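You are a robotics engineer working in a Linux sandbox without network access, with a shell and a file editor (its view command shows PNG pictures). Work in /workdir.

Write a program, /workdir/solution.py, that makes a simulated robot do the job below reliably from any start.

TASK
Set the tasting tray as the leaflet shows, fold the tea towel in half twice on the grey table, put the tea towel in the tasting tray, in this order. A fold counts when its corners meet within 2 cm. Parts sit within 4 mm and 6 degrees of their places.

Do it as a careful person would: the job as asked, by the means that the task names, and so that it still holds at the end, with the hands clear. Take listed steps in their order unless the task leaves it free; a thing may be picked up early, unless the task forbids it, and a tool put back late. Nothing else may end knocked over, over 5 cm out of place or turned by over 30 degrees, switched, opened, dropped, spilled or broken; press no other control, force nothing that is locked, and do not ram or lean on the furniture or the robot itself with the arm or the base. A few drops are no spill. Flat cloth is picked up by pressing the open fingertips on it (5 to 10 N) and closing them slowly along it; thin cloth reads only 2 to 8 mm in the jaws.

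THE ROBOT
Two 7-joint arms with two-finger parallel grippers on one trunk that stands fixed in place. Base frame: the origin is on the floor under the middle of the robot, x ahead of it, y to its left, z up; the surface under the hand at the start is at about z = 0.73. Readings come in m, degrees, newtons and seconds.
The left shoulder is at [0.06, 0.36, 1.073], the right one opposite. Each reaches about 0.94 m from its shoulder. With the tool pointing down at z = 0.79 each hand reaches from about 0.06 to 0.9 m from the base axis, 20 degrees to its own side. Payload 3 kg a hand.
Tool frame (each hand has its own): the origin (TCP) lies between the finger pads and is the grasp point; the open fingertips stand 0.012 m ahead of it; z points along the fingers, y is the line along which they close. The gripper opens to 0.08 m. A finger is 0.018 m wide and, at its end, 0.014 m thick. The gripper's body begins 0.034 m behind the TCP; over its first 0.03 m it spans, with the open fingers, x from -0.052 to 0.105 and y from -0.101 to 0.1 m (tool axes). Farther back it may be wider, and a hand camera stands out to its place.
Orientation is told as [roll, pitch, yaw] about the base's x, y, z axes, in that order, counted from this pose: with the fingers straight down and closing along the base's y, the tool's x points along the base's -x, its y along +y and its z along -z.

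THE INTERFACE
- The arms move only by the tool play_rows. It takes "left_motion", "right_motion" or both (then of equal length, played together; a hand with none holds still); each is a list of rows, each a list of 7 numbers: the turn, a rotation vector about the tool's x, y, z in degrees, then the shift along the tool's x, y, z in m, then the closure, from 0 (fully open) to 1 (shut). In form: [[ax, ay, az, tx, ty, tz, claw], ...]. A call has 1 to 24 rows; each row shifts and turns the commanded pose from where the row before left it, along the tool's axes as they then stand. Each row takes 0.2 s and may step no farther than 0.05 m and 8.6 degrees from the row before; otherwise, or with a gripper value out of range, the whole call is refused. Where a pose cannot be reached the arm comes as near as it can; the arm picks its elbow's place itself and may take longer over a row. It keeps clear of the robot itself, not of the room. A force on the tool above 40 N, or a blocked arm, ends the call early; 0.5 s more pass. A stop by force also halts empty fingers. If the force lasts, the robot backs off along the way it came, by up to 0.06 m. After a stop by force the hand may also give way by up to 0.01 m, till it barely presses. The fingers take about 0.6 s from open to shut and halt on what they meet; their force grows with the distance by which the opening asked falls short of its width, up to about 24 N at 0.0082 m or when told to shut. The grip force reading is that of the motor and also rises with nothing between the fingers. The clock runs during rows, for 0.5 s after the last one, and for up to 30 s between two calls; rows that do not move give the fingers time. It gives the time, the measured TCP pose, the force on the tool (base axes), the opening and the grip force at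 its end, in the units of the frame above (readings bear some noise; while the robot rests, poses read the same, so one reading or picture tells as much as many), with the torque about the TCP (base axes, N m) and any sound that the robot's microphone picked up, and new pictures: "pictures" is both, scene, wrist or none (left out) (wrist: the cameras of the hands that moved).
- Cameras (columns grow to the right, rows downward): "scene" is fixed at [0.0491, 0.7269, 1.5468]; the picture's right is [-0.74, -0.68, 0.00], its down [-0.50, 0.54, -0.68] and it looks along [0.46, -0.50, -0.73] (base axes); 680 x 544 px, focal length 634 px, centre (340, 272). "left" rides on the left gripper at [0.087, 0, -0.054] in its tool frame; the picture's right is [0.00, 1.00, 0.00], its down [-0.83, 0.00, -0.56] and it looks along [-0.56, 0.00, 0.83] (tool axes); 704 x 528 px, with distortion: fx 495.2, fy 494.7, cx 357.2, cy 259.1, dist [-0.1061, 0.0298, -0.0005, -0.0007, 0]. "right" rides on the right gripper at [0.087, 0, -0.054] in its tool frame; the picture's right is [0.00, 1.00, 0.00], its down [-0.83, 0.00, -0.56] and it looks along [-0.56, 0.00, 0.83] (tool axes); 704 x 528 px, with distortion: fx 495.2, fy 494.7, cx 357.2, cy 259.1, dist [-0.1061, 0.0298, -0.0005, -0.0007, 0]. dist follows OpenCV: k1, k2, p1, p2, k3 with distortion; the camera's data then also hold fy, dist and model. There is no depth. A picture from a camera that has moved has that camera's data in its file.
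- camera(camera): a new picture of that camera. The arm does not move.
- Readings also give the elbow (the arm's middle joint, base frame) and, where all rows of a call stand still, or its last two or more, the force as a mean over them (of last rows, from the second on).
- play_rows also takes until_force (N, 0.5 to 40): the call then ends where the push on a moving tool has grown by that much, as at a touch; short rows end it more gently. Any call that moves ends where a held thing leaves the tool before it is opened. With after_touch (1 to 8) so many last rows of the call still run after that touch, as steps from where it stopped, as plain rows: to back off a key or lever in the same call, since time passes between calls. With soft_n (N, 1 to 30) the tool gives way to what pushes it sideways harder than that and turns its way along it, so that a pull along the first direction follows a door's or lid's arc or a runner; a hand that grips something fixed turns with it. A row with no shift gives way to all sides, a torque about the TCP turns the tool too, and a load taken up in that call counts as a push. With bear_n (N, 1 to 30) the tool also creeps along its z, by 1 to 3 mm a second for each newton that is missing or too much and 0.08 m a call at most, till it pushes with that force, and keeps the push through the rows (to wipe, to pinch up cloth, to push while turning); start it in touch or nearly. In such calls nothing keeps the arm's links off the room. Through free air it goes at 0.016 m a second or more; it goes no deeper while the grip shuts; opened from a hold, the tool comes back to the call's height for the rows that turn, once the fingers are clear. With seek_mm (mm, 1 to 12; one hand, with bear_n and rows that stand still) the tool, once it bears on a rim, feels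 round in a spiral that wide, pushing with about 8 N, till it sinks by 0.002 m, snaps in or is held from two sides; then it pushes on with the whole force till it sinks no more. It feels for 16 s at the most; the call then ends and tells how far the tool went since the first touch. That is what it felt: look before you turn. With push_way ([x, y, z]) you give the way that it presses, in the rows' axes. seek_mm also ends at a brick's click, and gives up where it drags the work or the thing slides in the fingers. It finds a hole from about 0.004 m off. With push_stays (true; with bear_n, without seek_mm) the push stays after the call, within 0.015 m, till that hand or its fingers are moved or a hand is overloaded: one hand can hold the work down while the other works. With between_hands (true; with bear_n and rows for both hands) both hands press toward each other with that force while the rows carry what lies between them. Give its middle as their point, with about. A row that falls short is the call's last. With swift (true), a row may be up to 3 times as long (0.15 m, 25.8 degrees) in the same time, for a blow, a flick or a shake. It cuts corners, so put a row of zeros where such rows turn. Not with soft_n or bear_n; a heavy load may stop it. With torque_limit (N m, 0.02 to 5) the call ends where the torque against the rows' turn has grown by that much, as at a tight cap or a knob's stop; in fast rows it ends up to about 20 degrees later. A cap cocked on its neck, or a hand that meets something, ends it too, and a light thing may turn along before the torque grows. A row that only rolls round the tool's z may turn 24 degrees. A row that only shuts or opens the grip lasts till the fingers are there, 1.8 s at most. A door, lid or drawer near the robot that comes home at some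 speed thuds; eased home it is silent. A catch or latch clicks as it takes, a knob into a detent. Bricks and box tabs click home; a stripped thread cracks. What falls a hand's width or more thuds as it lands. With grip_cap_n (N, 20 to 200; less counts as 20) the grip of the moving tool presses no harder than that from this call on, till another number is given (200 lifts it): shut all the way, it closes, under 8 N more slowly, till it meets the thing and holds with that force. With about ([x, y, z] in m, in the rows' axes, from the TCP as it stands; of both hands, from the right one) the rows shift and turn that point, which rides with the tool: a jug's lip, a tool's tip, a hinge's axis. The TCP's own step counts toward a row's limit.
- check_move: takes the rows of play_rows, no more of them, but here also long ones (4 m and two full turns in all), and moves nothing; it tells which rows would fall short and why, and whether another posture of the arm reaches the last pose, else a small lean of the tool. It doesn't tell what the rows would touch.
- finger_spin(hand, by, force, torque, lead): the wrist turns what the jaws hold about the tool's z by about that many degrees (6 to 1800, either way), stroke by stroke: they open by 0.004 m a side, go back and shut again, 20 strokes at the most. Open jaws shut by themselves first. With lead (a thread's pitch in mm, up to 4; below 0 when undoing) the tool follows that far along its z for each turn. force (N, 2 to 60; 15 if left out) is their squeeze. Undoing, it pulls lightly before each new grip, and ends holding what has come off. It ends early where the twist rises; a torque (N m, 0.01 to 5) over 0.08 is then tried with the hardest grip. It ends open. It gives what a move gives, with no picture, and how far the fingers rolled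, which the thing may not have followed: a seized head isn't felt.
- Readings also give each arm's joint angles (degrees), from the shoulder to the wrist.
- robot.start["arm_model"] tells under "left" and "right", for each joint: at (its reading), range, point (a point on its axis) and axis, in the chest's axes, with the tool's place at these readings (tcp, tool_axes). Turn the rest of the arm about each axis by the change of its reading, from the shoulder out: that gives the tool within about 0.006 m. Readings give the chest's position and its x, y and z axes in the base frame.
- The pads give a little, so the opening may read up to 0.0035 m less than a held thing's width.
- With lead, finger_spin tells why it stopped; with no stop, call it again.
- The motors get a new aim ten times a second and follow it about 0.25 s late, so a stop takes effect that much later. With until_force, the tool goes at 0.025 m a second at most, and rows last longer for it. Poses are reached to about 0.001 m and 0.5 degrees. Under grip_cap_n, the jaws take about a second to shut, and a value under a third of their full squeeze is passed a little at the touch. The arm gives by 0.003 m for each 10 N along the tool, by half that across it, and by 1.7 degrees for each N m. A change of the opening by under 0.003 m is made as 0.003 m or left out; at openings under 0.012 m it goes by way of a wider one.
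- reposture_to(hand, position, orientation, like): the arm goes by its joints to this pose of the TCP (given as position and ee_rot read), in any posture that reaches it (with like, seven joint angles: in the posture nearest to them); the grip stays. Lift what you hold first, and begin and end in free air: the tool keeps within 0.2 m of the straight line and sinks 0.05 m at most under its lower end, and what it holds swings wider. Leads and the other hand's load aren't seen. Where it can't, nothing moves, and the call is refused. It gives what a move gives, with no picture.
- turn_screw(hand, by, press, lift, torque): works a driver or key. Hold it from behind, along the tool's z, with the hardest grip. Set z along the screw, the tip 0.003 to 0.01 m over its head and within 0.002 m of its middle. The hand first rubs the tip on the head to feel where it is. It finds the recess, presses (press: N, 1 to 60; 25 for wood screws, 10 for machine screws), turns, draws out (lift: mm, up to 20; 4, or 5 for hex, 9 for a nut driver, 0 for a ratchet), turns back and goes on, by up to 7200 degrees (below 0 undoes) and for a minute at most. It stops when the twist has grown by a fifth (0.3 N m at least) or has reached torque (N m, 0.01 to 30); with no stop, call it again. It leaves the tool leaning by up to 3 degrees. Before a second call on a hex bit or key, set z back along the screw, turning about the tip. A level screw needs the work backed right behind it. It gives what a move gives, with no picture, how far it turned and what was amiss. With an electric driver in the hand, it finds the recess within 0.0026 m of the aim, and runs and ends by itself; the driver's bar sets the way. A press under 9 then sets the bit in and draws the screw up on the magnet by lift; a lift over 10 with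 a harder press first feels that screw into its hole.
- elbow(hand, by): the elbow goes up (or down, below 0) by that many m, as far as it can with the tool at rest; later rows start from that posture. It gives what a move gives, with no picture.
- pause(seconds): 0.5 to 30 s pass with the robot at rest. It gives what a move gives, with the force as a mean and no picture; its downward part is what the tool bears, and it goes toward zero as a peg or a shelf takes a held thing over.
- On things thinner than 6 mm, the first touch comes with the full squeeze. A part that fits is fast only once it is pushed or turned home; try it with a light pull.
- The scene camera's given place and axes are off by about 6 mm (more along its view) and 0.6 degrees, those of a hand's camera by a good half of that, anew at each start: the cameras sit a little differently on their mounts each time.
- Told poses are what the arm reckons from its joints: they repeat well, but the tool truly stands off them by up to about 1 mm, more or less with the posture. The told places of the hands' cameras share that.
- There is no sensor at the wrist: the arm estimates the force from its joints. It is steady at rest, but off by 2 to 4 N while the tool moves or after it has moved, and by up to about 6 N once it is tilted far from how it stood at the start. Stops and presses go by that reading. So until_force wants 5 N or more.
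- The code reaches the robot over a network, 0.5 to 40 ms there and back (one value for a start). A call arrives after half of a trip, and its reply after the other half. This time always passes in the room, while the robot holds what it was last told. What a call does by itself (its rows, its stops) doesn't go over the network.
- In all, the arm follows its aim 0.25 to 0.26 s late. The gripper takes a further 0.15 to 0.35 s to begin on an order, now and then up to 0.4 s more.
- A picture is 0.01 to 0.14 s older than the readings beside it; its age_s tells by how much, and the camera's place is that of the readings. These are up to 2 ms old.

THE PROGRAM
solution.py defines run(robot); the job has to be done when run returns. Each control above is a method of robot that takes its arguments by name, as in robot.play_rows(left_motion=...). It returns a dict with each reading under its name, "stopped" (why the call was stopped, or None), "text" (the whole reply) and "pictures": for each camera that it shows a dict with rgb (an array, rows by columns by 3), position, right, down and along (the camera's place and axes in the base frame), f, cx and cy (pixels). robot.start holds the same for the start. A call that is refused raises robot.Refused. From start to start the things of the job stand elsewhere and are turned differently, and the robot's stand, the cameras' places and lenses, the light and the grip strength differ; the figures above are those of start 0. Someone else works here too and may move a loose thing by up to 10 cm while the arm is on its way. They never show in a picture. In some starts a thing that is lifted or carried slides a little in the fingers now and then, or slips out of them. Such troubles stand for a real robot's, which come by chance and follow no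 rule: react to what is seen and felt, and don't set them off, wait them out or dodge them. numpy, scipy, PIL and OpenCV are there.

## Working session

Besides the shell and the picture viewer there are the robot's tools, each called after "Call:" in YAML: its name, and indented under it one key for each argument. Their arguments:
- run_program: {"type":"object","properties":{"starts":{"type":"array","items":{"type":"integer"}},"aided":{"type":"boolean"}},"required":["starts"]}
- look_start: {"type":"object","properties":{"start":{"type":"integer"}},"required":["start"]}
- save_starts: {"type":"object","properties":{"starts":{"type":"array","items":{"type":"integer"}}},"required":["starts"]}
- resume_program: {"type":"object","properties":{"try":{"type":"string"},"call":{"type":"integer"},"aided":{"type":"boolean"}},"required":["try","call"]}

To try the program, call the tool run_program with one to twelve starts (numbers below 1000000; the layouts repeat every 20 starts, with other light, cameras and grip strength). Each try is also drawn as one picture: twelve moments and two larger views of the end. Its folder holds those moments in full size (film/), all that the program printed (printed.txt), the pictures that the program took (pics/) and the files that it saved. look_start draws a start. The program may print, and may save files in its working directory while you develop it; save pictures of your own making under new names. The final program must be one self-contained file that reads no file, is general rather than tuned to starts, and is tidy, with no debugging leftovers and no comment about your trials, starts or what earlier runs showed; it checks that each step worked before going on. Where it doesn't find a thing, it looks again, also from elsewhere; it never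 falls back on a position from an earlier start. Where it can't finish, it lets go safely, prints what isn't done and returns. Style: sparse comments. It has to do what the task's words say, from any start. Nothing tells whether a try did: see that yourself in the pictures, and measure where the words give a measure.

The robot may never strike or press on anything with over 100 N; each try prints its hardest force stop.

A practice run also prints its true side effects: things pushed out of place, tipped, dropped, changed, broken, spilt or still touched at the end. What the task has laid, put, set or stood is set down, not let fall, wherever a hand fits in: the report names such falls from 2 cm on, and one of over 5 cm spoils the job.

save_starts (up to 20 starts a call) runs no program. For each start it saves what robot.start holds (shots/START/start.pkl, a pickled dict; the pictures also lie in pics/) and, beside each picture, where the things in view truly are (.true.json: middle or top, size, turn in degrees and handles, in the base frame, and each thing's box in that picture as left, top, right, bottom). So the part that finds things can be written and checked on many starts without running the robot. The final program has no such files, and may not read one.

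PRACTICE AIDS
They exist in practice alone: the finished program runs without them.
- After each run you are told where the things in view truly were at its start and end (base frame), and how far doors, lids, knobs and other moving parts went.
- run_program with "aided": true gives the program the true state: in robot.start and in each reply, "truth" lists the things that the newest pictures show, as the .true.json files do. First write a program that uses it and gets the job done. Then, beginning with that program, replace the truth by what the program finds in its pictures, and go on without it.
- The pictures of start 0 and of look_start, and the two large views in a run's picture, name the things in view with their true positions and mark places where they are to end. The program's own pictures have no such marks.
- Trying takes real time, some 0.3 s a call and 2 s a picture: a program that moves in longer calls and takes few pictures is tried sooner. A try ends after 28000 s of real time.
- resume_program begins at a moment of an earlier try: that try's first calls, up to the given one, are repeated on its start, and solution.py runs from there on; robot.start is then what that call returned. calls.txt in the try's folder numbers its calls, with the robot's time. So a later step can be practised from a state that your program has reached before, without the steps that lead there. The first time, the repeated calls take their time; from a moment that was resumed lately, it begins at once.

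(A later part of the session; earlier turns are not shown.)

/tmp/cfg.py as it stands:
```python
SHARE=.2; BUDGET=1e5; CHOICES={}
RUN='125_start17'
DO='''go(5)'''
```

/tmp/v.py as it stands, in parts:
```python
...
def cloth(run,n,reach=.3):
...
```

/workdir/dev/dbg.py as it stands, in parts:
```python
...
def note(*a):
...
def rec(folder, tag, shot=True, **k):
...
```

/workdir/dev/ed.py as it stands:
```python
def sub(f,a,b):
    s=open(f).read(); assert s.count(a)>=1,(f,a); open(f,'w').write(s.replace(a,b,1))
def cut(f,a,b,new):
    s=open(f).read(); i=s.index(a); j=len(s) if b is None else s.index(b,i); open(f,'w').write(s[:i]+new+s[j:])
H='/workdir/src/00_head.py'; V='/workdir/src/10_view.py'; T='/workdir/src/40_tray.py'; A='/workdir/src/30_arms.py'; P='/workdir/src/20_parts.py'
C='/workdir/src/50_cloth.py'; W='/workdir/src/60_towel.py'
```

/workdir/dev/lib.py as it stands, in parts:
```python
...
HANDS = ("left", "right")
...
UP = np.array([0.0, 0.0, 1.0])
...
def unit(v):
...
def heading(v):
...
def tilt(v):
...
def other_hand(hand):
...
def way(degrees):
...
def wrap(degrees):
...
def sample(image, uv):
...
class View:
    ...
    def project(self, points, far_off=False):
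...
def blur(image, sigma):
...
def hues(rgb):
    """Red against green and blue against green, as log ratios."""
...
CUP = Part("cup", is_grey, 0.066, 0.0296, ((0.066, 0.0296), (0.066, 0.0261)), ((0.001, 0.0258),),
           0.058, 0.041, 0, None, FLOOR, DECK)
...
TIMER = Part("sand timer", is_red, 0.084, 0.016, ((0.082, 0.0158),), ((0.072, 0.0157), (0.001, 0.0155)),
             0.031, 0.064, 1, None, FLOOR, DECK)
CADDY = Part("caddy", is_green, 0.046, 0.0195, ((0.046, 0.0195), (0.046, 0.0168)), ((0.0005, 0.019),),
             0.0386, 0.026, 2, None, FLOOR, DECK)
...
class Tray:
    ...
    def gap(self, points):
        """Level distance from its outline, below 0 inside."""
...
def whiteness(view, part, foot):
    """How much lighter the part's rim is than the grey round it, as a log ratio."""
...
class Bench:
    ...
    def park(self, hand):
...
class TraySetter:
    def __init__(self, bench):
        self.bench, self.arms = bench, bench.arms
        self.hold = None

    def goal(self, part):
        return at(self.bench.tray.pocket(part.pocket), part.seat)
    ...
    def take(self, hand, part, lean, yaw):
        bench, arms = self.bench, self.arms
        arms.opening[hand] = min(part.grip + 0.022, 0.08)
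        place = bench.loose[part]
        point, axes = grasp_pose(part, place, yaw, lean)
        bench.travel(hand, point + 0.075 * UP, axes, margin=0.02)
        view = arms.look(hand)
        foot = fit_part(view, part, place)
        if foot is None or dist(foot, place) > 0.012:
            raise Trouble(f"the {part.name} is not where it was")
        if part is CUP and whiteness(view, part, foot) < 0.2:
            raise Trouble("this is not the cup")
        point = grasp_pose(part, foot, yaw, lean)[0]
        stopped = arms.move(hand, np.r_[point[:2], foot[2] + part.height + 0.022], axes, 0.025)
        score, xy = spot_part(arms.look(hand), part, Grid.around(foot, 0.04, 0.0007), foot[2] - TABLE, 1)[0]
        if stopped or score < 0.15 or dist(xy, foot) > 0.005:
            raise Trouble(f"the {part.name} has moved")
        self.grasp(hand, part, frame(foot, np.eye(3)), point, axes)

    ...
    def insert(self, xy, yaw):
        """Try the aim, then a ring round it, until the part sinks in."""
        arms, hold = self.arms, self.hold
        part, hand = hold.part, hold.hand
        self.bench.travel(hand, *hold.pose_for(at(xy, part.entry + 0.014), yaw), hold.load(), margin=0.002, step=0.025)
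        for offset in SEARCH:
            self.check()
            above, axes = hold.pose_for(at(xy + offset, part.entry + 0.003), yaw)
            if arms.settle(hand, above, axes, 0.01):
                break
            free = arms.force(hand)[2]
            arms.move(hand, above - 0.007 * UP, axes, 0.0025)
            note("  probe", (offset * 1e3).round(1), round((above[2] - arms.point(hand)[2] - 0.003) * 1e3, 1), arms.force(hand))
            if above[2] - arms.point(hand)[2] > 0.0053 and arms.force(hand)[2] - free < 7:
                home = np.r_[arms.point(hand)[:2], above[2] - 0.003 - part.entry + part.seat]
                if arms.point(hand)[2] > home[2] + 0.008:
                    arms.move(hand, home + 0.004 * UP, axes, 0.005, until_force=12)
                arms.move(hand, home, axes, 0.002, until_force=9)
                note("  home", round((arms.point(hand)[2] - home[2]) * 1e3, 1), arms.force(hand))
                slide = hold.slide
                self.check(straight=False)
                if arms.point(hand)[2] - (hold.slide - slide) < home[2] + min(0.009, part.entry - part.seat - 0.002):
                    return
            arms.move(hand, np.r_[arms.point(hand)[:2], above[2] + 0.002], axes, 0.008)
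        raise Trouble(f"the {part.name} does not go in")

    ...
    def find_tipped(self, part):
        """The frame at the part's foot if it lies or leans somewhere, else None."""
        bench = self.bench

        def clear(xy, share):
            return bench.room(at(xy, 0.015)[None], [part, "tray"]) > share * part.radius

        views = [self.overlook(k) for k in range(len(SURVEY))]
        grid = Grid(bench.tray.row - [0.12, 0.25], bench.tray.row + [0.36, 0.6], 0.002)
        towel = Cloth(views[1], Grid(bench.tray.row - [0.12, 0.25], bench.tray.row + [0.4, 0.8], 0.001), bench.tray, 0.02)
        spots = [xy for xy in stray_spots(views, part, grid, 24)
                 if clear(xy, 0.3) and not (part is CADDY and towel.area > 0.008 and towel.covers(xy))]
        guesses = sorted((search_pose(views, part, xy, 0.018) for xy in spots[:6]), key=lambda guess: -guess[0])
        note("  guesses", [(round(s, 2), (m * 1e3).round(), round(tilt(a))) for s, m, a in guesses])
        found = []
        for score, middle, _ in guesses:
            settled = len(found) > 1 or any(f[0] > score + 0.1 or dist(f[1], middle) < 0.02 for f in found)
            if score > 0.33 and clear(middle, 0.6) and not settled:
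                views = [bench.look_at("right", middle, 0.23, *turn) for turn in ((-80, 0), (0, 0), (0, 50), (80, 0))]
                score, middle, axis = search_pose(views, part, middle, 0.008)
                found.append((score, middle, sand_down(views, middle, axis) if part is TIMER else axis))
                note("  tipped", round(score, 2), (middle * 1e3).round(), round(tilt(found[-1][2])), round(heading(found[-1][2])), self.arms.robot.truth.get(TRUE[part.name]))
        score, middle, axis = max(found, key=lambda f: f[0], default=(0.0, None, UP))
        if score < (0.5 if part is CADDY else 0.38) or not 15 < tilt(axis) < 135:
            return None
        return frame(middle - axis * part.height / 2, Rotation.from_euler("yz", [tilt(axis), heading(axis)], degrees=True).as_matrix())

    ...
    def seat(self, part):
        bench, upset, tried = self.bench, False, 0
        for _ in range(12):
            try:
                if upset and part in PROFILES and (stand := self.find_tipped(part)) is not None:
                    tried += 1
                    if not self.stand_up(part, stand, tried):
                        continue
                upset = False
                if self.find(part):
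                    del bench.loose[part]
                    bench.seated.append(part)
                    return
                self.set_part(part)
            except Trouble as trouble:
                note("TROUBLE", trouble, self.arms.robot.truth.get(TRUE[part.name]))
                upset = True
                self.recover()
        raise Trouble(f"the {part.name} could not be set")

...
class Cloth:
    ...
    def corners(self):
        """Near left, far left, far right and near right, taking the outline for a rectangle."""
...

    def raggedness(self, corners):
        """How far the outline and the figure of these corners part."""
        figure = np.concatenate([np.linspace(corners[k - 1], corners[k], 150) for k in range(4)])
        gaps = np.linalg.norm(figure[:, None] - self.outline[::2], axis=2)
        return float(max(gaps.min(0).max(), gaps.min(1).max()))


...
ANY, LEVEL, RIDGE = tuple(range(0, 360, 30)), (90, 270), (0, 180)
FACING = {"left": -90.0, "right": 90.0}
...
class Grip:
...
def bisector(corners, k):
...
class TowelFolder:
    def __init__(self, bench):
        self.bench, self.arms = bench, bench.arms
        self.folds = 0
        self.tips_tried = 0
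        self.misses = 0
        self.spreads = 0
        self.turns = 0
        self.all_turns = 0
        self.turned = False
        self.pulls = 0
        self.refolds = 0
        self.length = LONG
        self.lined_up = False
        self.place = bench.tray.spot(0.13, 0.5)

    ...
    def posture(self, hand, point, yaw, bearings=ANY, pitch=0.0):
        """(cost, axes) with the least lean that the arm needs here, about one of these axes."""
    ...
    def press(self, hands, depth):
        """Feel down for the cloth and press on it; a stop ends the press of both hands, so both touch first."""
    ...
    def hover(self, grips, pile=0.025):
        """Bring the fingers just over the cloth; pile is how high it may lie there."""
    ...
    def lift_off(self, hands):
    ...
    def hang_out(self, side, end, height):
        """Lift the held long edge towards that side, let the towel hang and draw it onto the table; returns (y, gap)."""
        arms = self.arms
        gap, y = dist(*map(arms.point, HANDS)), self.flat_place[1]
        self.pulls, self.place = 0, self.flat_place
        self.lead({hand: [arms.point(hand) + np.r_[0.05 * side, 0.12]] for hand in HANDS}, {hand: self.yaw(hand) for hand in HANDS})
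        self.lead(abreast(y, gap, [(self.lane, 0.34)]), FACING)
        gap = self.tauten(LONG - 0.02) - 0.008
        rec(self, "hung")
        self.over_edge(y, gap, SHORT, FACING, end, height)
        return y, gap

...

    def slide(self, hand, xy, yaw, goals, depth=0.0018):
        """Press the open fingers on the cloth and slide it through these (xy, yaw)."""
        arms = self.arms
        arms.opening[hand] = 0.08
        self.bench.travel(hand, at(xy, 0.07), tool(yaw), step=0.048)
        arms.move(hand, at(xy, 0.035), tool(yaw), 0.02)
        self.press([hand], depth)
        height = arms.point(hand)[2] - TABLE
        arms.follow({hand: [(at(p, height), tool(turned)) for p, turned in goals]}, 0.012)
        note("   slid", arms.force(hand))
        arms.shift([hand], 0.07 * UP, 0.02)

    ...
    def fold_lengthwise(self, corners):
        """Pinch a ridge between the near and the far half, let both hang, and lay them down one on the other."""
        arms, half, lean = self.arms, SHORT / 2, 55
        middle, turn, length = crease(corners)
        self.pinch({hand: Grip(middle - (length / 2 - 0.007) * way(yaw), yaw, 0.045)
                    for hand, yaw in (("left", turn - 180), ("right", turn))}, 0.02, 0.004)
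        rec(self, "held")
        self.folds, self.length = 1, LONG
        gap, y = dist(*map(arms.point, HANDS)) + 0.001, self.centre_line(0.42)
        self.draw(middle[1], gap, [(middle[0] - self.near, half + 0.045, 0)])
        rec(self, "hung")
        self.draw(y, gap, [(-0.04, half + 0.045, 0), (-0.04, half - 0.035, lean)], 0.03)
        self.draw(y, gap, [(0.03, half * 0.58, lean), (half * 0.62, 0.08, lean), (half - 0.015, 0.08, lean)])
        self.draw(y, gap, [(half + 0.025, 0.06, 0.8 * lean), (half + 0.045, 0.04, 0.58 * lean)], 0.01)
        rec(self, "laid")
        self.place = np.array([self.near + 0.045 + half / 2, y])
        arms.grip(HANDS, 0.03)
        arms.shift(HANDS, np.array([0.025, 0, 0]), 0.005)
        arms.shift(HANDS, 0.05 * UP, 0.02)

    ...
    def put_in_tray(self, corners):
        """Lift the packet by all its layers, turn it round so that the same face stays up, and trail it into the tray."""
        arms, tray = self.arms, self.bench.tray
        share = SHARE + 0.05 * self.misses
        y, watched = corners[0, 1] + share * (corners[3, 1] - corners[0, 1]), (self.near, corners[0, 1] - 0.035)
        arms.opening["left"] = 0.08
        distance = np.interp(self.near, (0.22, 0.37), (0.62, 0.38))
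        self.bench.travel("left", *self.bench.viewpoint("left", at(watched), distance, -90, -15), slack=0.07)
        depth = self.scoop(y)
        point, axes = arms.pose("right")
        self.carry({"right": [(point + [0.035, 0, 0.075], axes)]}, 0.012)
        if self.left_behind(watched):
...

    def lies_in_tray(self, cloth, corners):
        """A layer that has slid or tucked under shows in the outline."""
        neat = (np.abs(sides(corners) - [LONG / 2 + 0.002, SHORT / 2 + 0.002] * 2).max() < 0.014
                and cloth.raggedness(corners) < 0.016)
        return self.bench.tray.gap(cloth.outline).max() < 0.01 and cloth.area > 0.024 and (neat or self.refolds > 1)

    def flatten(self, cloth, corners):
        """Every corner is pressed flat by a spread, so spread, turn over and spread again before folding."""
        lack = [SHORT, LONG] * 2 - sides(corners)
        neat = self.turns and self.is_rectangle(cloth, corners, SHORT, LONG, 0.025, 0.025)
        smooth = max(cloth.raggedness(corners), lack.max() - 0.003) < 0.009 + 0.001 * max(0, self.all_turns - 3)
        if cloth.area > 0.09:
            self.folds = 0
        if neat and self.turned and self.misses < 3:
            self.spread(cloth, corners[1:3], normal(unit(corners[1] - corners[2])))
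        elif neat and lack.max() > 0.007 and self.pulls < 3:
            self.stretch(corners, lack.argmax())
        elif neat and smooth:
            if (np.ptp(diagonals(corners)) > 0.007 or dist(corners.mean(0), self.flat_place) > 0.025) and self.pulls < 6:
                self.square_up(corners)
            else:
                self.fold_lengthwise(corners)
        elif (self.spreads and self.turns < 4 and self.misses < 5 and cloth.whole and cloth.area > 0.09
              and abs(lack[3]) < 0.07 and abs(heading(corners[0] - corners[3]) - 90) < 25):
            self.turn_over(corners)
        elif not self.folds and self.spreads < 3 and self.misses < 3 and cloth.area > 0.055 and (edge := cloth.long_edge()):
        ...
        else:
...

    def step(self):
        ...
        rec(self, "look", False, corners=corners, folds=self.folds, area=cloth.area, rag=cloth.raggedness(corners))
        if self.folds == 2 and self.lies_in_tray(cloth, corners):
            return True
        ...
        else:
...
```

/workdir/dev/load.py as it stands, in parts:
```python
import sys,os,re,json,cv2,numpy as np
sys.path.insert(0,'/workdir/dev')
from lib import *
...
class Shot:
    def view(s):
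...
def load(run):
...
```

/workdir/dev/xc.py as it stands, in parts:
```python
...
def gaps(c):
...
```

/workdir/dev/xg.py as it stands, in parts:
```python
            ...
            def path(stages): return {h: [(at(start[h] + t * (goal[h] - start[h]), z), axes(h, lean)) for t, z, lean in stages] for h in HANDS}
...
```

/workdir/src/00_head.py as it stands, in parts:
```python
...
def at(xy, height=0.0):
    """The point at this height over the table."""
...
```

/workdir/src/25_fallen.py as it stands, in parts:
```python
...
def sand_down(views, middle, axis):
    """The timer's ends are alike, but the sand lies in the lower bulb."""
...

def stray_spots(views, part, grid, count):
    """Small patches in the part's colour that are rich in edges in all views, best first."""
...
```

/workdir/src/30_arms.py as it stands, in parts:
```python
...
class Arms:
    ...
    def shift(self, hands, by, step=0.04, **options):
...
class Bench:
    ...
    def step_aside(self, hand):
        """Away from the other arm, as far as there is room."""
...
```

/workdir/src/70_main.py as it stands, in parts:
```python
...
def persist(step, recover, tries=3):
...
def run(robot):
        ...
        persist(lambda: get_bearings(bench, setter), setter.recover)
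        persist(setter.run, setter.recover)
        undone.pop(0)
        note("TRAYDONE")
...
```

```bash
cd /workdir && cat > /tmp/p.py <<'EOF'
import sys; sys.path.insert(0,'/workdir/dev')
from ed import *
F='/workdir/src/25_fallen.py'
sub(C,'''    def raggedness(self, corners):''','''    def bluntness(self, corners):
        """How far the outline stays from each of these corners."""
        return np.linalg.norm(corners[:, None] - self.outline, axis=2).min(1)

    def raggedness(self, corners):''')
sub(W,"        self.pulls = 0\n        self.refolds","        self.pulls = 0\n        self.ironed = set()\n        self.refolds")
sub(W,"self.pulls, self.place = 0, self.flat_place","self.pulls, self.ironed, self.place = 0, set(), self.flat_place")
sub(W,'''    def slide(self, hand''','''    def iron(self, corners, k, gap):
        """Wipe a curled corner outward with the shut fingers and press it down."""
        hand, inward, run = HANDS[k // 2], bisector(corners, k), 0.025 + 2 * gap
        self.ironed.add(k)
        xy = corners[k] + (0.006 + run) * inward
        yaw = min((wrap(heading(inward) + turn) for turn in (0, 180)), key=abs)
        self.bench.step_aside(other_hand(hand))
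        self.hover({hand: Grip(xy, yaw, 0.002)})
        self.press([hand], -0.004)
        self.arms.shift([hand], np.r_[-run * inward, 0], 0.007)
        self.press([hand], 0.002)
        rec(self, "ironed", k=k)
        self.lift_off([hand])
        self.bench.step_aside("right")

    def slide(self, hand''')
sub(W,"middle - (length / 2 - 0.007) * way(yaw)","middle - (length / 2 - 0.007 - 0.004 * self.misses) * way(yaw)")
sub(W,"share = SHARE + 0.05","share = 0.2 + 0.05")
cut(W,"    def lies_in_tray","    def flatten",'''    def lies_in_tray(self, cloth):
        """A layer that has slid or tucked under shows in the area."""
        least, most = (0.024, 0.05) if self.refolds > 1 else (0.028, 0.0372)
        return self.bench.tray.gap(cloth.outline).max() < 0.01 and least < cloth.area < most

''')
sub(W,"self.lies_in_tray(cloth, corners)","self.lies_in_tray(cloth)")
cut(W,"        smooth = max(","        if cloth.area > 0.09:",'''        gaps, leeway = cloth.bluntness(corners), max(0, self.all_turns - 3)
        curled = [k for k in range(4) if 0.0035 < gaps[k] < 0.018 and k not in self.ironed]
        smooth = (gaps.max() < 0.008 + 0.0007 * leeway
                  and max(cloth.raggedness(corners), lack.max() - 0.003) < 0.009 + 0.002 * leeway)
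        note("   gaps", (gaps * 1e3).round(1))
''')
sub(W,"        elif neat and smooth:","        elif neat and curled:\n            self.iron(corners, curled[0], gaps[curled[0]])\n        elif neat and smooth:")
sub(T,"        self.hold = None\n","        self.hold = None\n        self.cup_doubted = False\n")
sub(T,'''        if part is CUP and whiteness(view, part, foot) < 0.2:
''','''        if part is CUP and not self.cup_doubted and whiteness(view, part, foot) < 0.2:
            self.cup_doubted = True
''')
sub(T,"min(0.009, part.entry - part.seat - 0.002)","min(0.009, 0.42 * (part.entry - part.seat))")
sub(T,"for _ in range(12):","for _ in range(9):")
sub('/workdir/src/70_main.py',"        persist(setter.run, setter.recover)\n        undone.pop","        persist(setter.run, setter.recover, 2)\n        undone.pop")
EOF
python3 /tmp/p.py; grep -n "def step_aside" -A14 src/30_arms.py; grep -n "def park" -A10 src/30_arms.py; grep -n "def travel" -A34 src/30_arms.py; grep -h -B1 -A3 " home [3-9]\." runs/16[5-9]*/log.txt runs/170*/log.txt | cut -c1-150
cat > /tmp/e.py <<'EOF'
import sys; sys.path.insert(0,'/workdir/dev')
from load import *
for run,n,m,t,h in (('170_start108',183,(593,-186,750),91,-89),('150_start17',37,(750,-215,749),88,101),('169_start61',196,(537,-270,751),91,-22)):
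    S=load(run)[0]; ns=[int(l.split()[0][1:]) for l in open(f'/workdir/runs/{run}/trace.txt') if ' camera {' in l]
    ns=[k for k in ns if k<=n][-4:]; views=[S[k].view() for k in ns]
    m=np.array(m)/1e3; a=Rotation.from_euler('yz',[t,h],degrees=True).apply([0,0,1]); print(run,ns)
    side=unit(np.cross(a,UP)); up=np.cross(side,a)
    for v in views:
        f=unit(v.place-m)@a; end=m+np.sign(f)*.023*a
        ang=np.radians(np.arange(0,181,20)); pts=np.concatenate([end+r*(np.outer(np.cos(ang),side)+np.outer(np.sin(ang),up)) for r in (.006,.01,.013)])
        wall=np.concatenate([m+s*a+.0195*unit(unit(v.place-m)-f*a+k*np.cross(a,unit(v.place-m)))[None] for s in (-.012,0,.012) for k in (-.8,-.4,0,.4,.8)])
        e,w=(sample(blur(v.rgb,1),v.project(p)) for p in (pts,wall))
        print('  facing %.2f'%f, np.median(e,0).round(), np.median(w,0).round(), np.round([np.median(x) for x in hues(e)],2), np.round([np.median(x) for x in hues(w)],2), np.log(e+8).std(0).round(2))
EOF
python3 /tmp/e.py
```

```text
210:    def step_aside(self, hand):
211-        """Away from the other arm, as far as there is room."""
212-        point, axes = self.arms.pose(hand)
213-        body = hand_points(0.08) @ axes.T + point
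214-        for shift in (0.15, 0.1, 0.05):
215-            shift = np.r_[shift * OUTWARD[hand], 0]
216-            if min(self.room(body + t * shift) for t in np.linspace(0.1, 1, 10)) > 0.012:
217-                self.arms.shift([hand], shift)
218-                break
219-
220-    def park(self, hand):
221-        self.travel(hand, PARK[hand], tool())
222-        self.arms.untangle(hand)
223-
224-    def viewpoint(self, hand, target, distance, yaw=0.0, pitch=30.0):
220:    def park(self, hand):
221-        self.travel(hand, PARK[hand], tool())
222-        self.arms.untangle(hand)
223-
224-    def viewpoint(self, hand, target, distance, yaw=0.0, pitch=30.0):
225-        """A pose with the target in the middle of the hand's picture."""
226-        def cost(pose, change):
227-            tight = ramp(self.room(hand_points(0.08) @ pose[1].T + pose[0]), 0.03, 0.0)
228-            return change + 3 * strain(hand, *pose) ** 2 + 9 * tight
229-
230-        options = []
171:    def travel(self, hand, point, axes, load=None, without=(), margin=0.012, step=0.04, slack=0.012, again=True):
172-        """Go up, across and down, as low as clears everything; it ends higher if there is no room."""
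173-        arms = self.arms
174-        body = hand_points(max(arms.width(hand), arms.opening[hand]))
175-        body = body if load is None else np.r_[body, load]
176-        point = np.array(point, float)
177-        while self.room(body @ axes.T + point, without) < min(margin, 0.008) and point[2] < 1.12:
178-            point[2] += 0.004
179-        start, goal = arms.pose(hand), (point, axes)
180-        detours = [0.0] if load is None or dist(start[0], point) < 0.1 else [0.0, 0.05, 0.1]
181-        sideways = np.cross(UP, unit((point - start[0]) * [1, 1, 0])) * np.sign(start[0][1] - point[1])
182-        yaws = [own_yaw(hand, heading(r[:, 1]) - 90) for r in (start[1], axes)]
183-
184-        def route(level, detour):
185-            a, b = ((np.r_[p[:2], max(p[2], level)], r) for p, r in (start, goal))
186-            if np.ptp(yaws) > 165:
187-                return [a, ((a[0] + b[0]) / 2, tool(np.mean(yaws))), b]
188-            return [a] + [(p + detour * sideways, r) for p, r in (between(a, b, t) for t in (0.3, 0.8)) if detour] + [b]
189-
190-        def clear(poses):
191-            for a, b in zip(poses, poses[1:]):
192-                turn = np.degrees(Rotation.from_matrix(a[1].T @ b[1]).magnitude())
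193-                for t in np.linspace(0, 1, int(max(dist(a[0], b[0]) / 0.012, turn / 6)) + 2):
194-                    p, r = between(a, b, t)
195-                    if self.room(body @ r.T + p, without) <= margin:
196-                        return False
197-            return True
198-
199-        routes = (route(level, d) for level in np.arange(min(start[0][2], point[2]), 1.12, 0.01) for d in detours)
200-        path = next(filter(clear, routes), route(1.12, 0.0))
201-        path = ([path[0]] * 2 if path[0][0][2] > start[0][2] + 0.002 else []) + path[1:]
202-        path += [path[-1], goal] if path[-1][0][2] > point[2] + 0.002 else []
203-        stopped = arms.follow({hand: path}, step)
204-        if again and not stopped and load is None and np.linalg.norm(arms.point(hand) - point) > slack:
205-            self.step_aside(hand)
 100   66 #41   probe [0. 0.] 4.5 [ 0.3 -1.   0.2]
 101   67 #42   home 4.8 [ 0.5 -0.9  0. ]
 102   67 #43    hold 0.93 0.78 -0.1
 107   71 #49   inspect cup (array([ 0.5,  0.5, -0.6]), [0.98, 1.0]) 0
 111   73 #51   parts {'basket': (0.81, [0.557, -0.082]), 'cup lid': (0.83, [0.756, -0.099]), 'sand timer': (0.94, [0.634, -0.038]), 'caddy': (0.94, [
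--
 375  288 #255   probe [-2.6  1.5] 4.1 [-3.8  0.7  3.4]
 377  289 #256   home 5.6 [-3.4  1.3  3.1]
 377  289 #257    hold 0.86 0.86 -6.1
 383  294 #263   inspect caddy (array([-1.5,  2.7, -1.1]), [0.99, 1.0]) 0
 386  297 #265   parts {'caddy lid': (0.94, [0.451, -0.017])}
--
 106   65 #42   probe [0. 0.] 3.3 [ 0.   0.9 -1.4]
 107   66 #43   home 5.2 [2.4 0.4 0.8]
 108   66 #44    hold 0.08 0.97 -2.2
 113   71 #50   inspect cup (array([-2. , -0.2,  0.4]), [1.0, 1.0]) 0
 117   73 #52   parts {'basket': (0.71, [0.488, -0.14]), 'cup lid': (0.87, [0.529, 0.075]), 'sand timer': (0.9, [0.56, -0.106]), 'caddy': (0.94, [0.38
--
 303  237 #217   probe [-0.8 -1.4] 2.3 [-1.2  0.   3.2]
 305  238 #218   home 3.5 [-0.3 -1.5  3.2]
 306  238 #219    hold 0.41 0.57 -3.4
 306  238 #219    swung 0.85 -2.4 6.0
 311  244 #225   inspect caddy lid (array([-0.4,  0.6,  3. ]), [0.77, 0.8]) None
--
 263  209 #176   probe [0. 0.] 2.7 [ 1.1 -0.3  3.4]
 264  210 #177   home 4.2 [ 1.4 -1.3  1.4]
 265  210 #178    hold -0.36 0.83 3.2
 270  215 #184   inspect caddy lid (array([ 2. , -0.9,  1.1]), [0.78, 0.62]) None
 275  217 #186 tray 0.93 Tray(row=array([ 0.30705206, -0.31241543]), yaw=1.5)
170_start108 [177, 179, 181, 183]
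  facing -0.52 [28. 38. 28.] [40. 59. 40.] [-0.3 -0.3] [-0.3 -0.3] [0. 0. 0.]
  facing -0.03 [37. 52. 38.] [36. 48. 35.] [-0.3 -0.3] [-0.3 -0.3] [0.2 0.1 0.2]
  facing -0.02 [56. 76. 58.] [56. 75. 57.] [-0.3 -0.3] [-0.3 -0.3] [0.3 0.2 0.3]
  facing 0.53 [88. 66. 37.] [45. 66. 47.] [ 0.3 -0.5] [-0.3 -0.3] [0.5 0.5 0.5]
150_start17 [31, 33, 35, 37]
  facing 0.57 [ 6. 13.  5.] [53. 69. 50.] [-0.4 -0.6] [-0.2 -0.3] [0.2 0.3 0.2]
  facing 0.12 [67. 67. 60.] [51. 75. 53.] [ 0.  -0.1] [-0.2 -0.3] [0.1 0.1 0.1]
  facing 0.10 [78. 79. 71.] [66. 90. 67.] [-0.  -0.1] [-0.2 -0.3] [0.1 0.1 0.1]
  facing -0.49 [35. 46. 34.] [56. 73. 55.] [-0.2 -0.3] [-0.3 -0.3] [0.1 0.  0.1]
169_start61 [190, 192, 194, 196]
  facing -0.29 [66. 80. 66.] [40. 59. 40.] [-0.2 -0.2] [-0.3 -0.3] [0.2 0.1 0.1]
  facing -0.54 [38. 57. 41.] [41. 56. 38.] [-0.4 -0.3] [-0.3 -0.3] [0. 0. 0.]
  facing 0.16 [ 9. 16.  9.] [40. 61. 40.] [-0.4 -0.4] [-0.4 -0.4] [0.3 0.2 0.3]
  facing 0.13 [36. 44. 34.] [42. 66. 44.] [-0.2 -0.2] [-0.3 -0.4] [0.2 0.2 0.2]
```

```bash
cd /workdir && cat > /tmp/p.py <<'EOF'
import sys; sys.path.insert(0,'/workdir/dev')
from ed import *
F='/workdir/src/25_fallen.py'
sub(T,"min(0.009, 0.42 * (part.entry - part.seat))","min(0.009, part.entry - part.seat - 0.0042)")
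sub(F,"def stray_spots",'''def mouth_up(views, middle, axis):
    """The caddy's ends have one outline, but its bottom is plain and as light as its wall."""
    side = unit(np.cross(axis, UP + [0.01, 0, 0]))
    half_disc = np.array([r * way(a) for r in (0.006, 0.01, 0.013) for a in range(0, 181, 20)]) @ [side, np.cross(side, axis)]
    evidence = 0.0
    for view in views:
        facing, log = unit(view.place - middle) @ axis, blur(view.log, 1)
        end = sample(log, view.project(middle + np.sign(facing) * CADDY.height / 2 * axis + half_disc))
        wall = sample(log, view.project(middle + half_disc))
        if abs(facing) > 0.3:
            evidence += facing * (end.std(0).mean() + 0.3 * max(0.0, np.median(wall) - np.median(end) - 0.5) - 0.17)
    return axis if evidence >= 0 else -axis


def stray_spots''')
sub(T,"                found.append((score, middle, sand_down(views, middle, axis) if part is TIMER else axis))",
'''                if tilt(axis) > 30 and part in (TIMER, CADDY):
                    axis = (sand_down if part is TIMER else mouth_up)(views, middle, axis)
                found.append((score, middle, axis))''')
EOF
python3 /tmp/p.py; echo 'BUDGET=1100; CHOICES={}' > /tmp/cfg.py; ./mk dev/dbg.py dev/r3.py /tmp/cfg.py; head -20 dev/load.py; cat > /tmp/e.py <<'EOF'
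import sys; sys.path.insert(0,'/workdir/dev')
from load import *
for run,n,m,t,h in (('170_start108',183,(593,-186,750),91,-89),('150_start17',37,(750,-215,749),88,101),('169_start61',196,(537,-270,751),91,-22)):
    S=load(run)[0]; ns=[int(l.split()[0][1:]) for l in open(f'/workdir/runs/{run}/trace.txt') if ' camera {' in l]
    ns=[k for k in ns if k<=n][-4:]; views=[S[k].view() for k in ns]
    m=np.array(m)/1e3; a=Rotation.from_euler('yz',[t,h],degrees=True).apply([0,0,1]); print(run,ns, mouth_up(views,m,a)@a, mouth_up(views,m,-a)@a)
EOF
python3 /tmp/e.py
```

```text
import sys,os,re,json,cv2,numpy as np
sys.path.insert(0,'/workdir/dev')
from lib import *
from mont import mont
np.set_printoptions(precision=1,suppress=True,linewidth=220)
def nums(s): return np.array([float(x) for x in s.replace(',',' ').split()])
class Shot:
    def view(s):
        j=json.load(open(s.file[:-4]+'.json')); j['rgb']=cv2.imread(s.file)[...,::-1]
        v=View(j,s.lens,s.w,s.mount); v.tcp=v.hand[:3,3]; v.axes=v.hand[:3,:3]; return v
def load(run):
    d=f'/workdir/runs/{run}'
    fs=[f for f in sorted(os.listdir(d+'/pics'),key=lambda f:int(f.split('_')[0])) if f.endswith('.png') and not f.startswith('000')]
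    mount={h:np.zeros(6) for h in HANDS}
    log=open(d+'/log.txt').read().splitlines()
    for l in log:
        m=re.search(r'mount (\w+) \[([^]]*)\]',l)
        if m: mount[m[1]]=nums(m[2])*1e-3
    last={}; out={}
    fs=fs[-sum(' camera {' in l for l in open(d+'/trace.txt')):]
170_start108 [177, 179, 181, 183] 1.0 1.0
150_start17 [31, 33, 35, 37] 1.0000000000000002 1.0000000000000002
169_start61 [190, 192, 194, 196] 0.9999999999999999 0.9999999999999999
```

```bash
cd /workdir && cat xb mk; ls dev; cat dev/x.py 2>/dev/null | head -70
```

```text
#!/bin/bash
cd /workdir; printf "SHARE=${3:-.2}; BUDGET=1e5; CHOICES={}\nRUN='%s'\nDO='''%s'''\n" "${2:-125_start17}" "$1" > /tmp/cfg.py; ./mk dev/dbg.py dev/states.py dev/xb.py /tmp/cfg.py
#!/bin/bash
# usage: ./mk [extra files]  -> solution.py ; lib.py holds the sources without extras
cd /workdir; cat src/*.py > dev/lib.py; cat src/*.py "$@" > solution.py; python3 -m py_compile solution.py
bite.py
core.py
crop.py
curl.py
cz.py
dat.py
dbg.py
e1.py
e2.py
e3.py
e4.py
e5.py
e6.py
ed.py
fall.py
flat.py
fold2.py
held.py
k1.py
k2.py
land.py
last.py
lib.py
load.py
m.py
mkstates.py
mont.py
ph1.py
pics.py
prefold.py
r1.py
r2.py
r3.py
res.sh
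show.sh
states.py
strip.py
t1.py
t2.py
t3.py
t4.py
t5.py
t6.py
tl.py
top.py
vis0.py
x1.py
x2.py
xa.py
xb.py
xc.py
xf.py
xg.py
xj.py
xl.py
xm.py
xn.py
xo.py
xp.py
xq.py
xr.py
xs.py
xt.py
xu.py
xv.py
xw.py
zoom.py
```

```bash
cd /workdir && cat dev/xb.py; cat dev/dbg.py | head -90
```

```text
def run(robot):
    b = restore(robot, RUN)
    f = TowelFolder(b); A = b.arms
    f.place, f.folds, f.lined_up, f.length = b.tray.spot(0.17, 0.24), 2, True, .23
    def go(n):
        for _ in range(n):
            try:
                if f.step(): return note("DONE")
            except Trouble as t:
                note("TROUBLE", t); f.recover()
    exec(DO, globals(), locals())


import time as _time, pickle as _pickle
_log = open("log.txt", "w", buffering=1)
_trace = open("trace.txt", "w", buffering=1)
_t0 = _time.time()
_n = [0, 0.0]
np.set_printoptions(suppress=True, linewidth=200, legacy="1.25")
def note(*a):
    print("%4.0f %4.0f #%d" % (_time.time() - _t0, _n[1], _n[0]), *a, file=_log)
class Traced:
    def __init__(self, robot):
        self._r = robot; self.start = robot.start; self.Refused = robot.Refused; self.truth = {}
        self._see(robot.start)
        try: _pickle.dump(Arms(robot).lens, open("lens.pkl", "wb"))
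        except Exception: pass
    def _see(self, r):
        for t in r.get("truth") or []:
            if "centre" in t or t["name"] not in self.truth: self.truth[t["name"]] = t
    def __getattr__(self, name):
        f = getattr(self._r, name)
        def g(**k):
            r = f(**k); _n[0] += 1; self.last = r; _n[1] = r.get("time", _n[1]); self._see(r)
            s = "#%d %.1f %s " % (_n[0], _n[1], name)
            for h in ("left", "right"):
                if h + "_motion" in k:
                    m = np.array(k[h + "_motion"])
                    s += "%s[%d %s c%.2f] p%s r%s f%s w%.4f g%.0f " % (h[0].upper(), len(m), (m[:, 3:6].sum(0) * 1e3).round(1), m[-1, 6], np.array(r[h + "_position"]), np.array(r[h + "_ee_rot"]), np.array(r[h + "_contact_force"]), r[h + "_gripper_width"], r[h + "_grip_force"])
            s += str({a: b for a, b in k.items() if "motion" not in a and a != "pictures"}) + " " + str(r.get("stopped") or "")
            extra = [l for l in r.get("text", "").splitlines() if l.strip() and not l.startswith(("left_", "right_", "time", "chest", "stopped", "right joints", "left joints"))]
            print(s, *([] if name == "camera" else extra), file=_trace)
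            return r
        return g
TRUE = dict(zip([p.name for p in LEAFLET_ORDER], ['tasting cup', 'infuser basket', 'cup lid', 'sand timer', 'leaf caddy', 'caddy lid']))
def spy(folder, shot=True):
    robot = folder.arms.robot
    if not robot.truth: return ""
    if shot: robot.camera(camera="scene")
    t = robot.truth.get("tea towel")
    if not t or "own_corners" not in t: return "?"
    c = np.array(t["own_corners"])
    return "T%s o%.2f S%d/%d" % (str((c * 1e3 - [0, 0, 730]).round().astype(int).tolist()).replace(" ", ""), t["lies_open"], round(max(np.linalg.norm(p - q) for p in c for q in c) * 1e3), round(max(dist(p, q) for p in c for q in c) * 1e3))
import json as _json
_data = open("data.txt", "w", buffering=1)
V = {}
def rec(folder, tag, shot=True, **k):
    robot = folder.arms.robot
    if shot and robot.truth: robot.camera(camera="scene")
    t = robot.truth.get("tea towel") or {}
    A = folder.arms
    d = dict(tag=tag, n=_n[0], t=_n[1], T=t.get("own_corners"), top=t.get("top_z"), **{h: A.point(h).tolist() + A.now[h + "_ee_rot"] + [A.width(h)] for h in HANDS}, **k)
    print(_json.dumps(d, default=lambda a: np.asarray(a).tolist()), file=_data)
def draw_variants(rng):
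    for k, o in CHOICES.items(): V[k] = o[rng.integers(len(o))]
```

```bash
cd /workdir && cat > /tmp/p.py <<'EOF'
import sys; sys.path.insert(0,'/workdir/dev')
from ed import *
sub(W,"        self.bench.step_aside(other_hand(hand))\n        self.hover({hand: Grip(xy, yaw, 0.002)})","        self.bench.park(other_hand(hand))\n        self.hover({hand: Grip(xy, yaw, 0.0)})")
sub(W,'''        rec(self, "ironed", k=k)
        self.lift_off([hand])
        self.bench.step_aside("right")
''','''        rec(self, "ironed", k=k)
        self.lift_off([hand])
''')
EOF
python3 /tmp/p.py; ./xb 'for k in (1,2):
    c=f.look(); K=c.corners(); note("L",(K*1e3).round(),c.bluntness(K)*1e3,spy(f,False)); f.iron(K,k,.006)
c=f.look(); K=c.corners(); note("L",(K*1e3).round(),c.bluntness(K)*1e3,spy(f,False))' 125_start17
```

```text
(no output)
```

Call:
resume_program:
  try: "132_start17"
  call: 406
  aided: true

```text
start 17: the program crashed; ended at 610 s after 8 calls; force stops 0; side effects: none; picture: runs/172_start17/film.png
truly, at the start (base frame, m): tasting cup middle [0.728, -0.27, 0.763], turned 113.0 degrees; infuser basket middle [0.469, -0.266, 0.757], turned -10.0 degrees; cup lid middle [0.725, -0.087, 0.743], turned -25.0 degrees; sand timer middle [0.573, -0.185, 0.772], turned -70.0 degrees; leaf caddy middle [0.747, -0.176, 0.753], turned 86.0 degrees; caddy lid middle [0.641, -0.157, 0.742], turned 106.0 degrees; tea towel middle [0.658, 0.12, 0.751], its own corners [[0.522, 0.078, 0.731], [0.619, 0.044, 0.731], [0.758, 0.236, 0.731], [0.691, 0.115, 0.773]], 19% lying open; grey table top [0.73, -0.135, 0.73], turned -90.0 degrees; tasting tray top [0.693, -0.465, 0.736], turned -90.0 degrees; tasting tray middle [0.645, -0.465, 0.744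], turned -90.0 degrees
truly, at the end (base frame, m): tasting cup middle [0.508, -0.399, 0.769], turned 113.0 degrees; infuser basket middle [0.508, -0.398, 0.787], turned -10.0 degrees; cup lid middle [0.508, -0.398, 0.821], turned 6.0 degrees; sand timer middle [0.508, -0.472, 0.778], turned -150.0 degrees; leaf caddy middle [0.509, -0.537, 0.759], turned 37.0 degrees; caddy lid middle [0.51, -0.537, 0.787], turned 174.0 degrees; tea towel middle [0.681, -0.221, 0.734], its own corners [[0.575, -0.151, 0.738], [0.578, -0.154, 0.736], [0.573, -0.159, 0.734], [0.575, -0.154, 0.731]], 26% lying open; grey table top [0.73, -0.135, 0.73], turned -90.0 degrees; tasting tray top [0.693, -0.465, 0.736], turned -90.0 degrees; tasting tray leaflet middle [0.897, -0.125, 0.863], turned -91.0 degrees; tasting tray middle [0.645, -0.465, 0.744], turned -90.0 degrees
Traceback (most recent call last):
  File "solution.py", line 2408, in run
    exec(DO, globals(), locals())
    ~~~~^^^^^^^^^^^^^^^^^^^^^^^^^
  File "<string>", line 2, in <module>
  File "solution.py", line 1979, in iron
    self.hover({hand: Grip(xy, yaw, 0.0)})
    ~~~~~~~~~~^^^^^^^^^^^^^^^^^^^^^^^^^^^^
  File "solution.py", line 1742, in hover
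    self.bench.travel(hand, at(grip.xy, pile + 0.05), axes, step=0.048)
    ~~~~~~~~~~~~~~~~~^^^^^^^^^^^^^^^^^^^^^^^^^^^^^^^^^^^^^^^^^^^^^^^^^^
  File "solution.py", line 832, in travel
    return self.travel(hand, point, axes, load, without, margin, step, slack, False)
           ~~~~~~~~~~~^^^^^^^^^^^^^^^^^^^^^^^^^^^^^^^^^^^^^^^^^^^^^^^^^^^^^^^^^^^^^^
  File "solution.py", line 834, in travel
    raise Trouble(f"the {hand} hand did not arrive ({stopped})")
<run_path>.Trouble: the left hand did not arrive (None)
```

```bash
cd /workdir && d=$(ls -d runs/172*); cat $d/log.txt | cut -c1-220; cut -c1-170 $d/trace.txt
```

```text
   3  604 #4 L [[ 573. -149.]
 [ 805. -143.]
 [ 803. -301.]
 [ 574. -300.]] [5.5516136  5.43501677 2.00430075 0.36059148] T[[575,-151,8],[578,-154,6],[573,-159,4],[575,-154,1]] o0.26 S9/8
#1 0.0 camera {'camera': 'left'} 
#2 0.0 camera {'camera': 'right'} 
#3 603.7 play_rows L[1 [ 5.4 -0.7 -1.3] c0.00] p[ 0.5586 -0.2255  0.9243] r[ -0.1 -15.1   0.1] f[ 0.4  2.4 -0.3] w0.0796 g0 {} 
#4 603.7 camera {'camera': 'left'} 
#5 604.8 play_rows R[1 [0.9 0.1 1.4] c0.00] p[ 0.4197 -0.4194  1.1003] r[-0.1  0.1  0. ] f[-1.8 -0.8  0.5] w0.0799 g0 {} 
#6 606.7 play_rows L[8 [-197.1  -19.5  122.8] c1.00] p[ 0.6675 -0.1975  0.8863] r[-1.2 -9.9 23.3] f[-0.4  3.3 -0.8] w0.0000 g25 {}  left hand out of reach, approached as 
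#7 608.6 play_rows L[4 [-58.4 138.    7.3] c1.00] p[ 0.6671 -0.048   0.8876] r[ -1.4 -10.   23.2] f[ 0.8  1.  -0.5] w0.0000 g25 {} 
#8 610.3 play_rows L[6 [ -19.5 -161.4   53.1] c1.00] p[ 0.7253 -0.1148  0.8671] r[-0.7 -7.6 35.3] f[-0.4  1.7 -0.4] w0.0000 g25 {}  left hand out of reach, approached as 
```

```bash
cd /workdir && cat > /tmp/p.py <<'EOF'
import sys; sys.path.insert(0,'/workdir/dev')
from ed import *
cut(W,"        hand, inward, run = HANDS[k // 2]","        self.bench.park(other_hand(hand))\n        self.hover({hand: Grip(xy, yaw, 0.0)})",'''        inward, run = bisector(corners, k), 0.025 + 2 * gap
        self.ironed.add(k)
        xy = corners[k] + (0.006 + run) * inward
        options = product(HANDS, wrap(heading(inward) + np.array([0, 180])))
        hand, yaw = min(options, key=lambda o: self.posture(o[0], at(corners[k], 0.013), o[1], LEVEL)[0] + abs(o[1] - FACING[o[0]] / 2) / 200)
        note("  iron", k, hand, yaw)
''')
EOF
python3 /tmp/p.py; grep -n "def wrap" -A3 src/00_head.py; ./xb 'for k in (1,0):
    c=f.look(); K=c.corners(); note("L",(K*1e3).round(),c.bluntness(K)*1e3,spy(f,False)); f.iron(K,k,.006)
c=f.look(); K=c.corners(); note("L",(K*1e3).round(),c.bluntness(K)*1e3,spy(f,False))' 125_start17
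```

```text
56:def wrap(degrees):
57-    return (degrees + 180) % 360 - 180
58-
59-
```

Call:
resume_program:
  try: "132_start17"
  call: 406
  aided: true

```text
start 17: the program ran to its end; ended at 641 s after 29 calls; force stops 1, the hardest at 40 N; side effects: none; picture: runs/173_start17/film.png
truly, at the start (base frame, m): tasting cup middle [0.728, -0.27, 0.763], turned 113.0 degrees; infuser basket middle [0.469, -0.266, 0.757], turned -10.0 degrees; cup lid middle [0.725, -0.087, 0.743], turned -25.0 degrees; sand timer middle [0.573, -0.185, 0.772], turned -70.0 degrees; leaf caddy middle [0.747, -0.176, 0.753], turned 86.0 degrees; caddy lid middle [0.641, -0.157, 0.742], turned 106.0 degrees; tea towel middle [0.658, 0.12, 0.751], its own corners [[0.522, 0.078, 0.731], [0.619, 0.044, 0.731], [0.758, 0.236, 0.731], [0.691, 0.115, 0.773]], 19% lying open; grey table top [0.73, -0.135, 0.73], turned -90.0 degrees; tasting tray top [0.693, -0.465, 0.736], turned -90.0 degrees; tasting tray middle [0.645, -0.465, 0.744], turned -90.0 degrees
truly, at the end (base frame, m): tasting cup middle [0.508, -0.399, 0.769], turned 113.0 degrees; infuser basket middle [0.508, -0.398, 0.787], turned -10.0 degrees; cup lid middle [0.508, -0.398, 0.821], turned 6.0 degrees; sand timer middle [0.508, -0.472, 0.778], turned -150.0 degrees; leaf caddy middle [0.509, -0.537, 0.759], turned 37.0 degrees; caddy lid middle [0.51, -0.537, 0.787], turned 174.0 degrees; tea towel middle [0.681, -0.221, 0.734], its own corners [[0.575, -0.15, 0.737], [0.578, -0.155, 0.736], [0.573, -0.159, 0.734], [0.575, -0.154, 0.731]], 26% lying open; grey table top [0.73, -0.135, 0.73], turned -90.0 degrees; tasting tray top [0.693, -0.465, 0.736], turned -90.0 degrees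; tasting tray middle [0.645, -0.465, 0.744], turned -90.0 degrees; tasting tray leaflet middle [0.922, -0.115, 0.863], turned -87.0 degrees
```

```bash
cd /workdir && d=$(ls -d runs/173*); cat $d/log.txt | cut -c1-220; cut -c1-170 $d/trace.txt
```

```text
   3  604 #4 L [[ 573. -149.]
 [ 805. -143.]
 [ 803. -301.]
 [ 574. -300.]] [5.5516136  5.43501677 2.00430075 0.36059148] T[[575,-151,8],[578,-154,6],[573,-159,4],[575,-154,1]] o0.26 S9/8
   3  604 #4   iron 1 right 45.386270916383296
   9  615 #9    press [(56.5, -1)]
  11  619 #12    press [(52.1, 0)]
  17  628 #17 L [[ 574. -149.]
 [ 804. -143.]
 [ 803. -301.]
 [ 574. -300.]] [4.2208794  5.2205156  2.00715247 0.62107063] T[[575,-151,8],[578,-154,6],[573,-159,4],[575,-154,1]] o0.26 S9/8
  17  628 #17   iron 0 left -44.23523651262067
  23  634 #22    press [(21.1, 0)]
  29  638 #25    press [(16.1, 3)]
  34  641 #29 L [[ 573. -149.]
 [ 804. -144.]
 [ 803. -301.]
 [ 574. -298.]] [4.05430551 4.73337005 2.56362526 0.82381692] T[[575,-150,7],[578,-155,6],[573,-159,4],[575,-154,1]] o0.26 S10/9
#1 0.0 camera {'camera': 'left'} 
#2 0.0 camera {'camera': 'right'} 
#3 603.7 play_rows L[1 [ 5.4 -0.7 -1.3] c0.00] p[ 0.5586 -0.2255  0.9243] r[ -0.1 -15.1   0.1] f[ 0.4  2.4 -0.3] w0.0796 g0 {} 
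#4 603.7 camera {'camera': 'left'} 
#5 608.4 play_rows L[18 [ 112.   675.4 -193.1] c0.00] p[0.4189 0.45   1.0987] r[-0.5 -0.1 -0.2] f[ 1.2  0.4 -0.4] w0.0796 g0 {} 
#6 611.6 play_rows R[13 [-407.4  103.4  251.9] c1.00] p[ 0.7743 -0.1732  0.8486] r[ 0.1  0.  45.5] f[-0.2  0.8  0. ] w0.0000 g28 {} 
#7 613.0 play_rows R[4 [ 0.  -0.5 78.6] c1.00] p[ 0.7747 -0.1738  0.7885] r[-0.1 -0.1 45.4] f[-0.3  0.4 -0.3] w0.0018 g0 {} stopped in row 4 (right hand): the force on th
#8 614.3 play_rows R[14 [ 0.1  0.1 54.5] c1.00] p[ 0.7738 -0.1737  0.7815] r[-0.4 -0.2 45.1] f[ 0.3 -1.3  0. ] w0.0000 g0 {'until_force': 8} stopped in row 4 (right hand)
#9 615.0 play_rows R[1 [-0. -0. -4.] c1.00] p[ 0.7743 -0.1733  0.7865] r[ 0.1 -0.1 45.6] f[-0.5 -1.1 -0.7] w0.0000 g0 {}  stops so far: 1, the hardest at 40 N
#10 616.7 play_rows R[6 [-37.   -0.1   0.1] c1.00] p[ 0.8001 -0.1471  0.7858] r[ 0.  -0.1 45.6] f[-0.8 -1.1  0.5] w0.0000 g0 {}  stops so far: 1, the hardest at 40 N
#11 617.9 play_rows R[13 [ 0.1  0.  51.8] c1.00] p[ 0.8008 -0.147   0.7845] r[-0.4 -0.4 45.3] f[ 0.8 -0.1  0.1] w0.0000 g0 {'until_force': 8} stopped in row 3 (right hand
#12 618.6 play_rows R[1 [0. 0. 2.] c1.00] p[ 0.8001 -0.1465  0.7821] r[ 0.1 -0.2 45.3] f[ 0.3 -0.7  0.5] w0.0000 g0 {}  stops so far: 1, the hardest at 40 N
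#13 618.6 camera {'camera': 'scene'} 
#14 620.2 play_rows R[4 [ -3.6  -5.8 -69.5] c1.00] p[ 0.8006 -0.1467  0.8521] r[-13.3  -7.4  46.4] f[ 0.1 -0.8 -0.3] w0.0000 g0 {}  stops so far: 1, the hardest at 40 N
#15 624.0 play_rows R[16 [ 424.1 -122.2 -279.9] c1.00] p[ 0.421  -0.42    1.1014] r[-0.1  0.   0. ] f[-0.8  1.3 -0.7] w0.0000 g0 {}  stops so far: 1, the hardest at 40 N
#16 627.6 play_rows L[15 [-125.4 -672.3  192.9] c0.00] p[ 0.5661 -0.222   0.9242] r[  0.3 -14.9  -0.2] f[ 1.4  0.2 -0.1] w0.0796 g0 {}  stops so far: 1, the hardest at 40
#17 627.6 camera {'camera': 'left'} 
#18 628.7 play_rows R[1 [ 0.8 -0.2  2.1] c1.00] p[ 0.4197 -0.4206  1.0995] r[ 0.3 -0.1  0. ] f[-0.1  0.6  0.6] w0.0000 g0 {}  stops so far: 1, the hardest at 40 N
#19 630.5 play_rows L[6 [  1.   51.  121.9] c1.00] p[ 0.6053 -0.1793  0.8054] r[ -0.3  -5.2 -44.2] f[-0.7  1.5 -0.3] w0.0000 g25 {}  stops so far: 1, the hardest at 40 N
#20 631.4 play_rows L[2 [ 3.5 -0.2 35.2] c1.00] p[ 0.6045 -0.1795  0.7696] r[  0.2  -5.  -44. ] f[-0.6  0.6  0. ] w0.0000 g26 {}  stops so far: 1, the hardest at 40 N
#21 633.5 play_rows L[9 [ 3.1 -0.1 35.5] c1.00] p[ 0.6053 -0.1802  0.7483] r[  0.2  -5.  -44. ] f[0.8 1.3 2.1] w0.0000 g25 {'until_force': 8} stopped in row 8 (left hand)
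#22 634.3 play_rows L[1 [-0.3  0.  -4. ] c1.00] p[ 0.6041 -0.1795  0.7511] r[  0.2  -5.  -44. ] f[0.3 1.2 0.1] w0.0000 g25 {}  stops so far: 1, the hardest at 40 N
#23 636.0 play_rows L[6 [36.9  0.2 -3.2] c1.00] p[ 0.5785 -0.1533  0.7513] r[  0.2  -5.1 -44. ] f[ 1.   0.6 -2.2] w0.0000 g25 {}  stops so far: 1, the hardest at 40 N
#24 637.4 play_rows L[5 [ 1.5 -0.1 17.2] c1.00] p[ 0.579  -0.1542  0.7464] r[  0.2  -5.1 -44. ] f[1.4 0.3 1. ] w0.0000 g25 {'until_force': 8} stopped in row 4 (left hand)
#25 638.1 play_rows L[1 [ 0.2 -0.   2. ] c1.00] p[ 0.5788 -0.1541  0.7461] r[  0.2  -5.2 -44. ] f[0.9 1.  3.2] w0.0000 g26 {}  stops so far: 1, the hardest at 40 N
#26 638.1 camera {'camera': 'scene'} 
#27 639.5 play_rows L[4 [ -4.    0.2 -69.9] c1.00] p[ 0.5782 -0.1534  0.8133] r[  0.    0.3 -44. ] f[ 0.5  2.9 -2.5] w0.0000 g25 {}  stops so far: 1, the hardest at 40 N
#28 641.3 play_rows L[6 [ -31.4  -64.7 -109.6] c0.00] p[ 0.5675 -0.2241  0.9245] r[ -0.1 -14.7   0.1] f[ 1.6  1.2 -0.9] w0.0799 g0 {}  stops so far: 1, the hardest at 40 
#29 641.3 camera {'camera': 'left'} 
```

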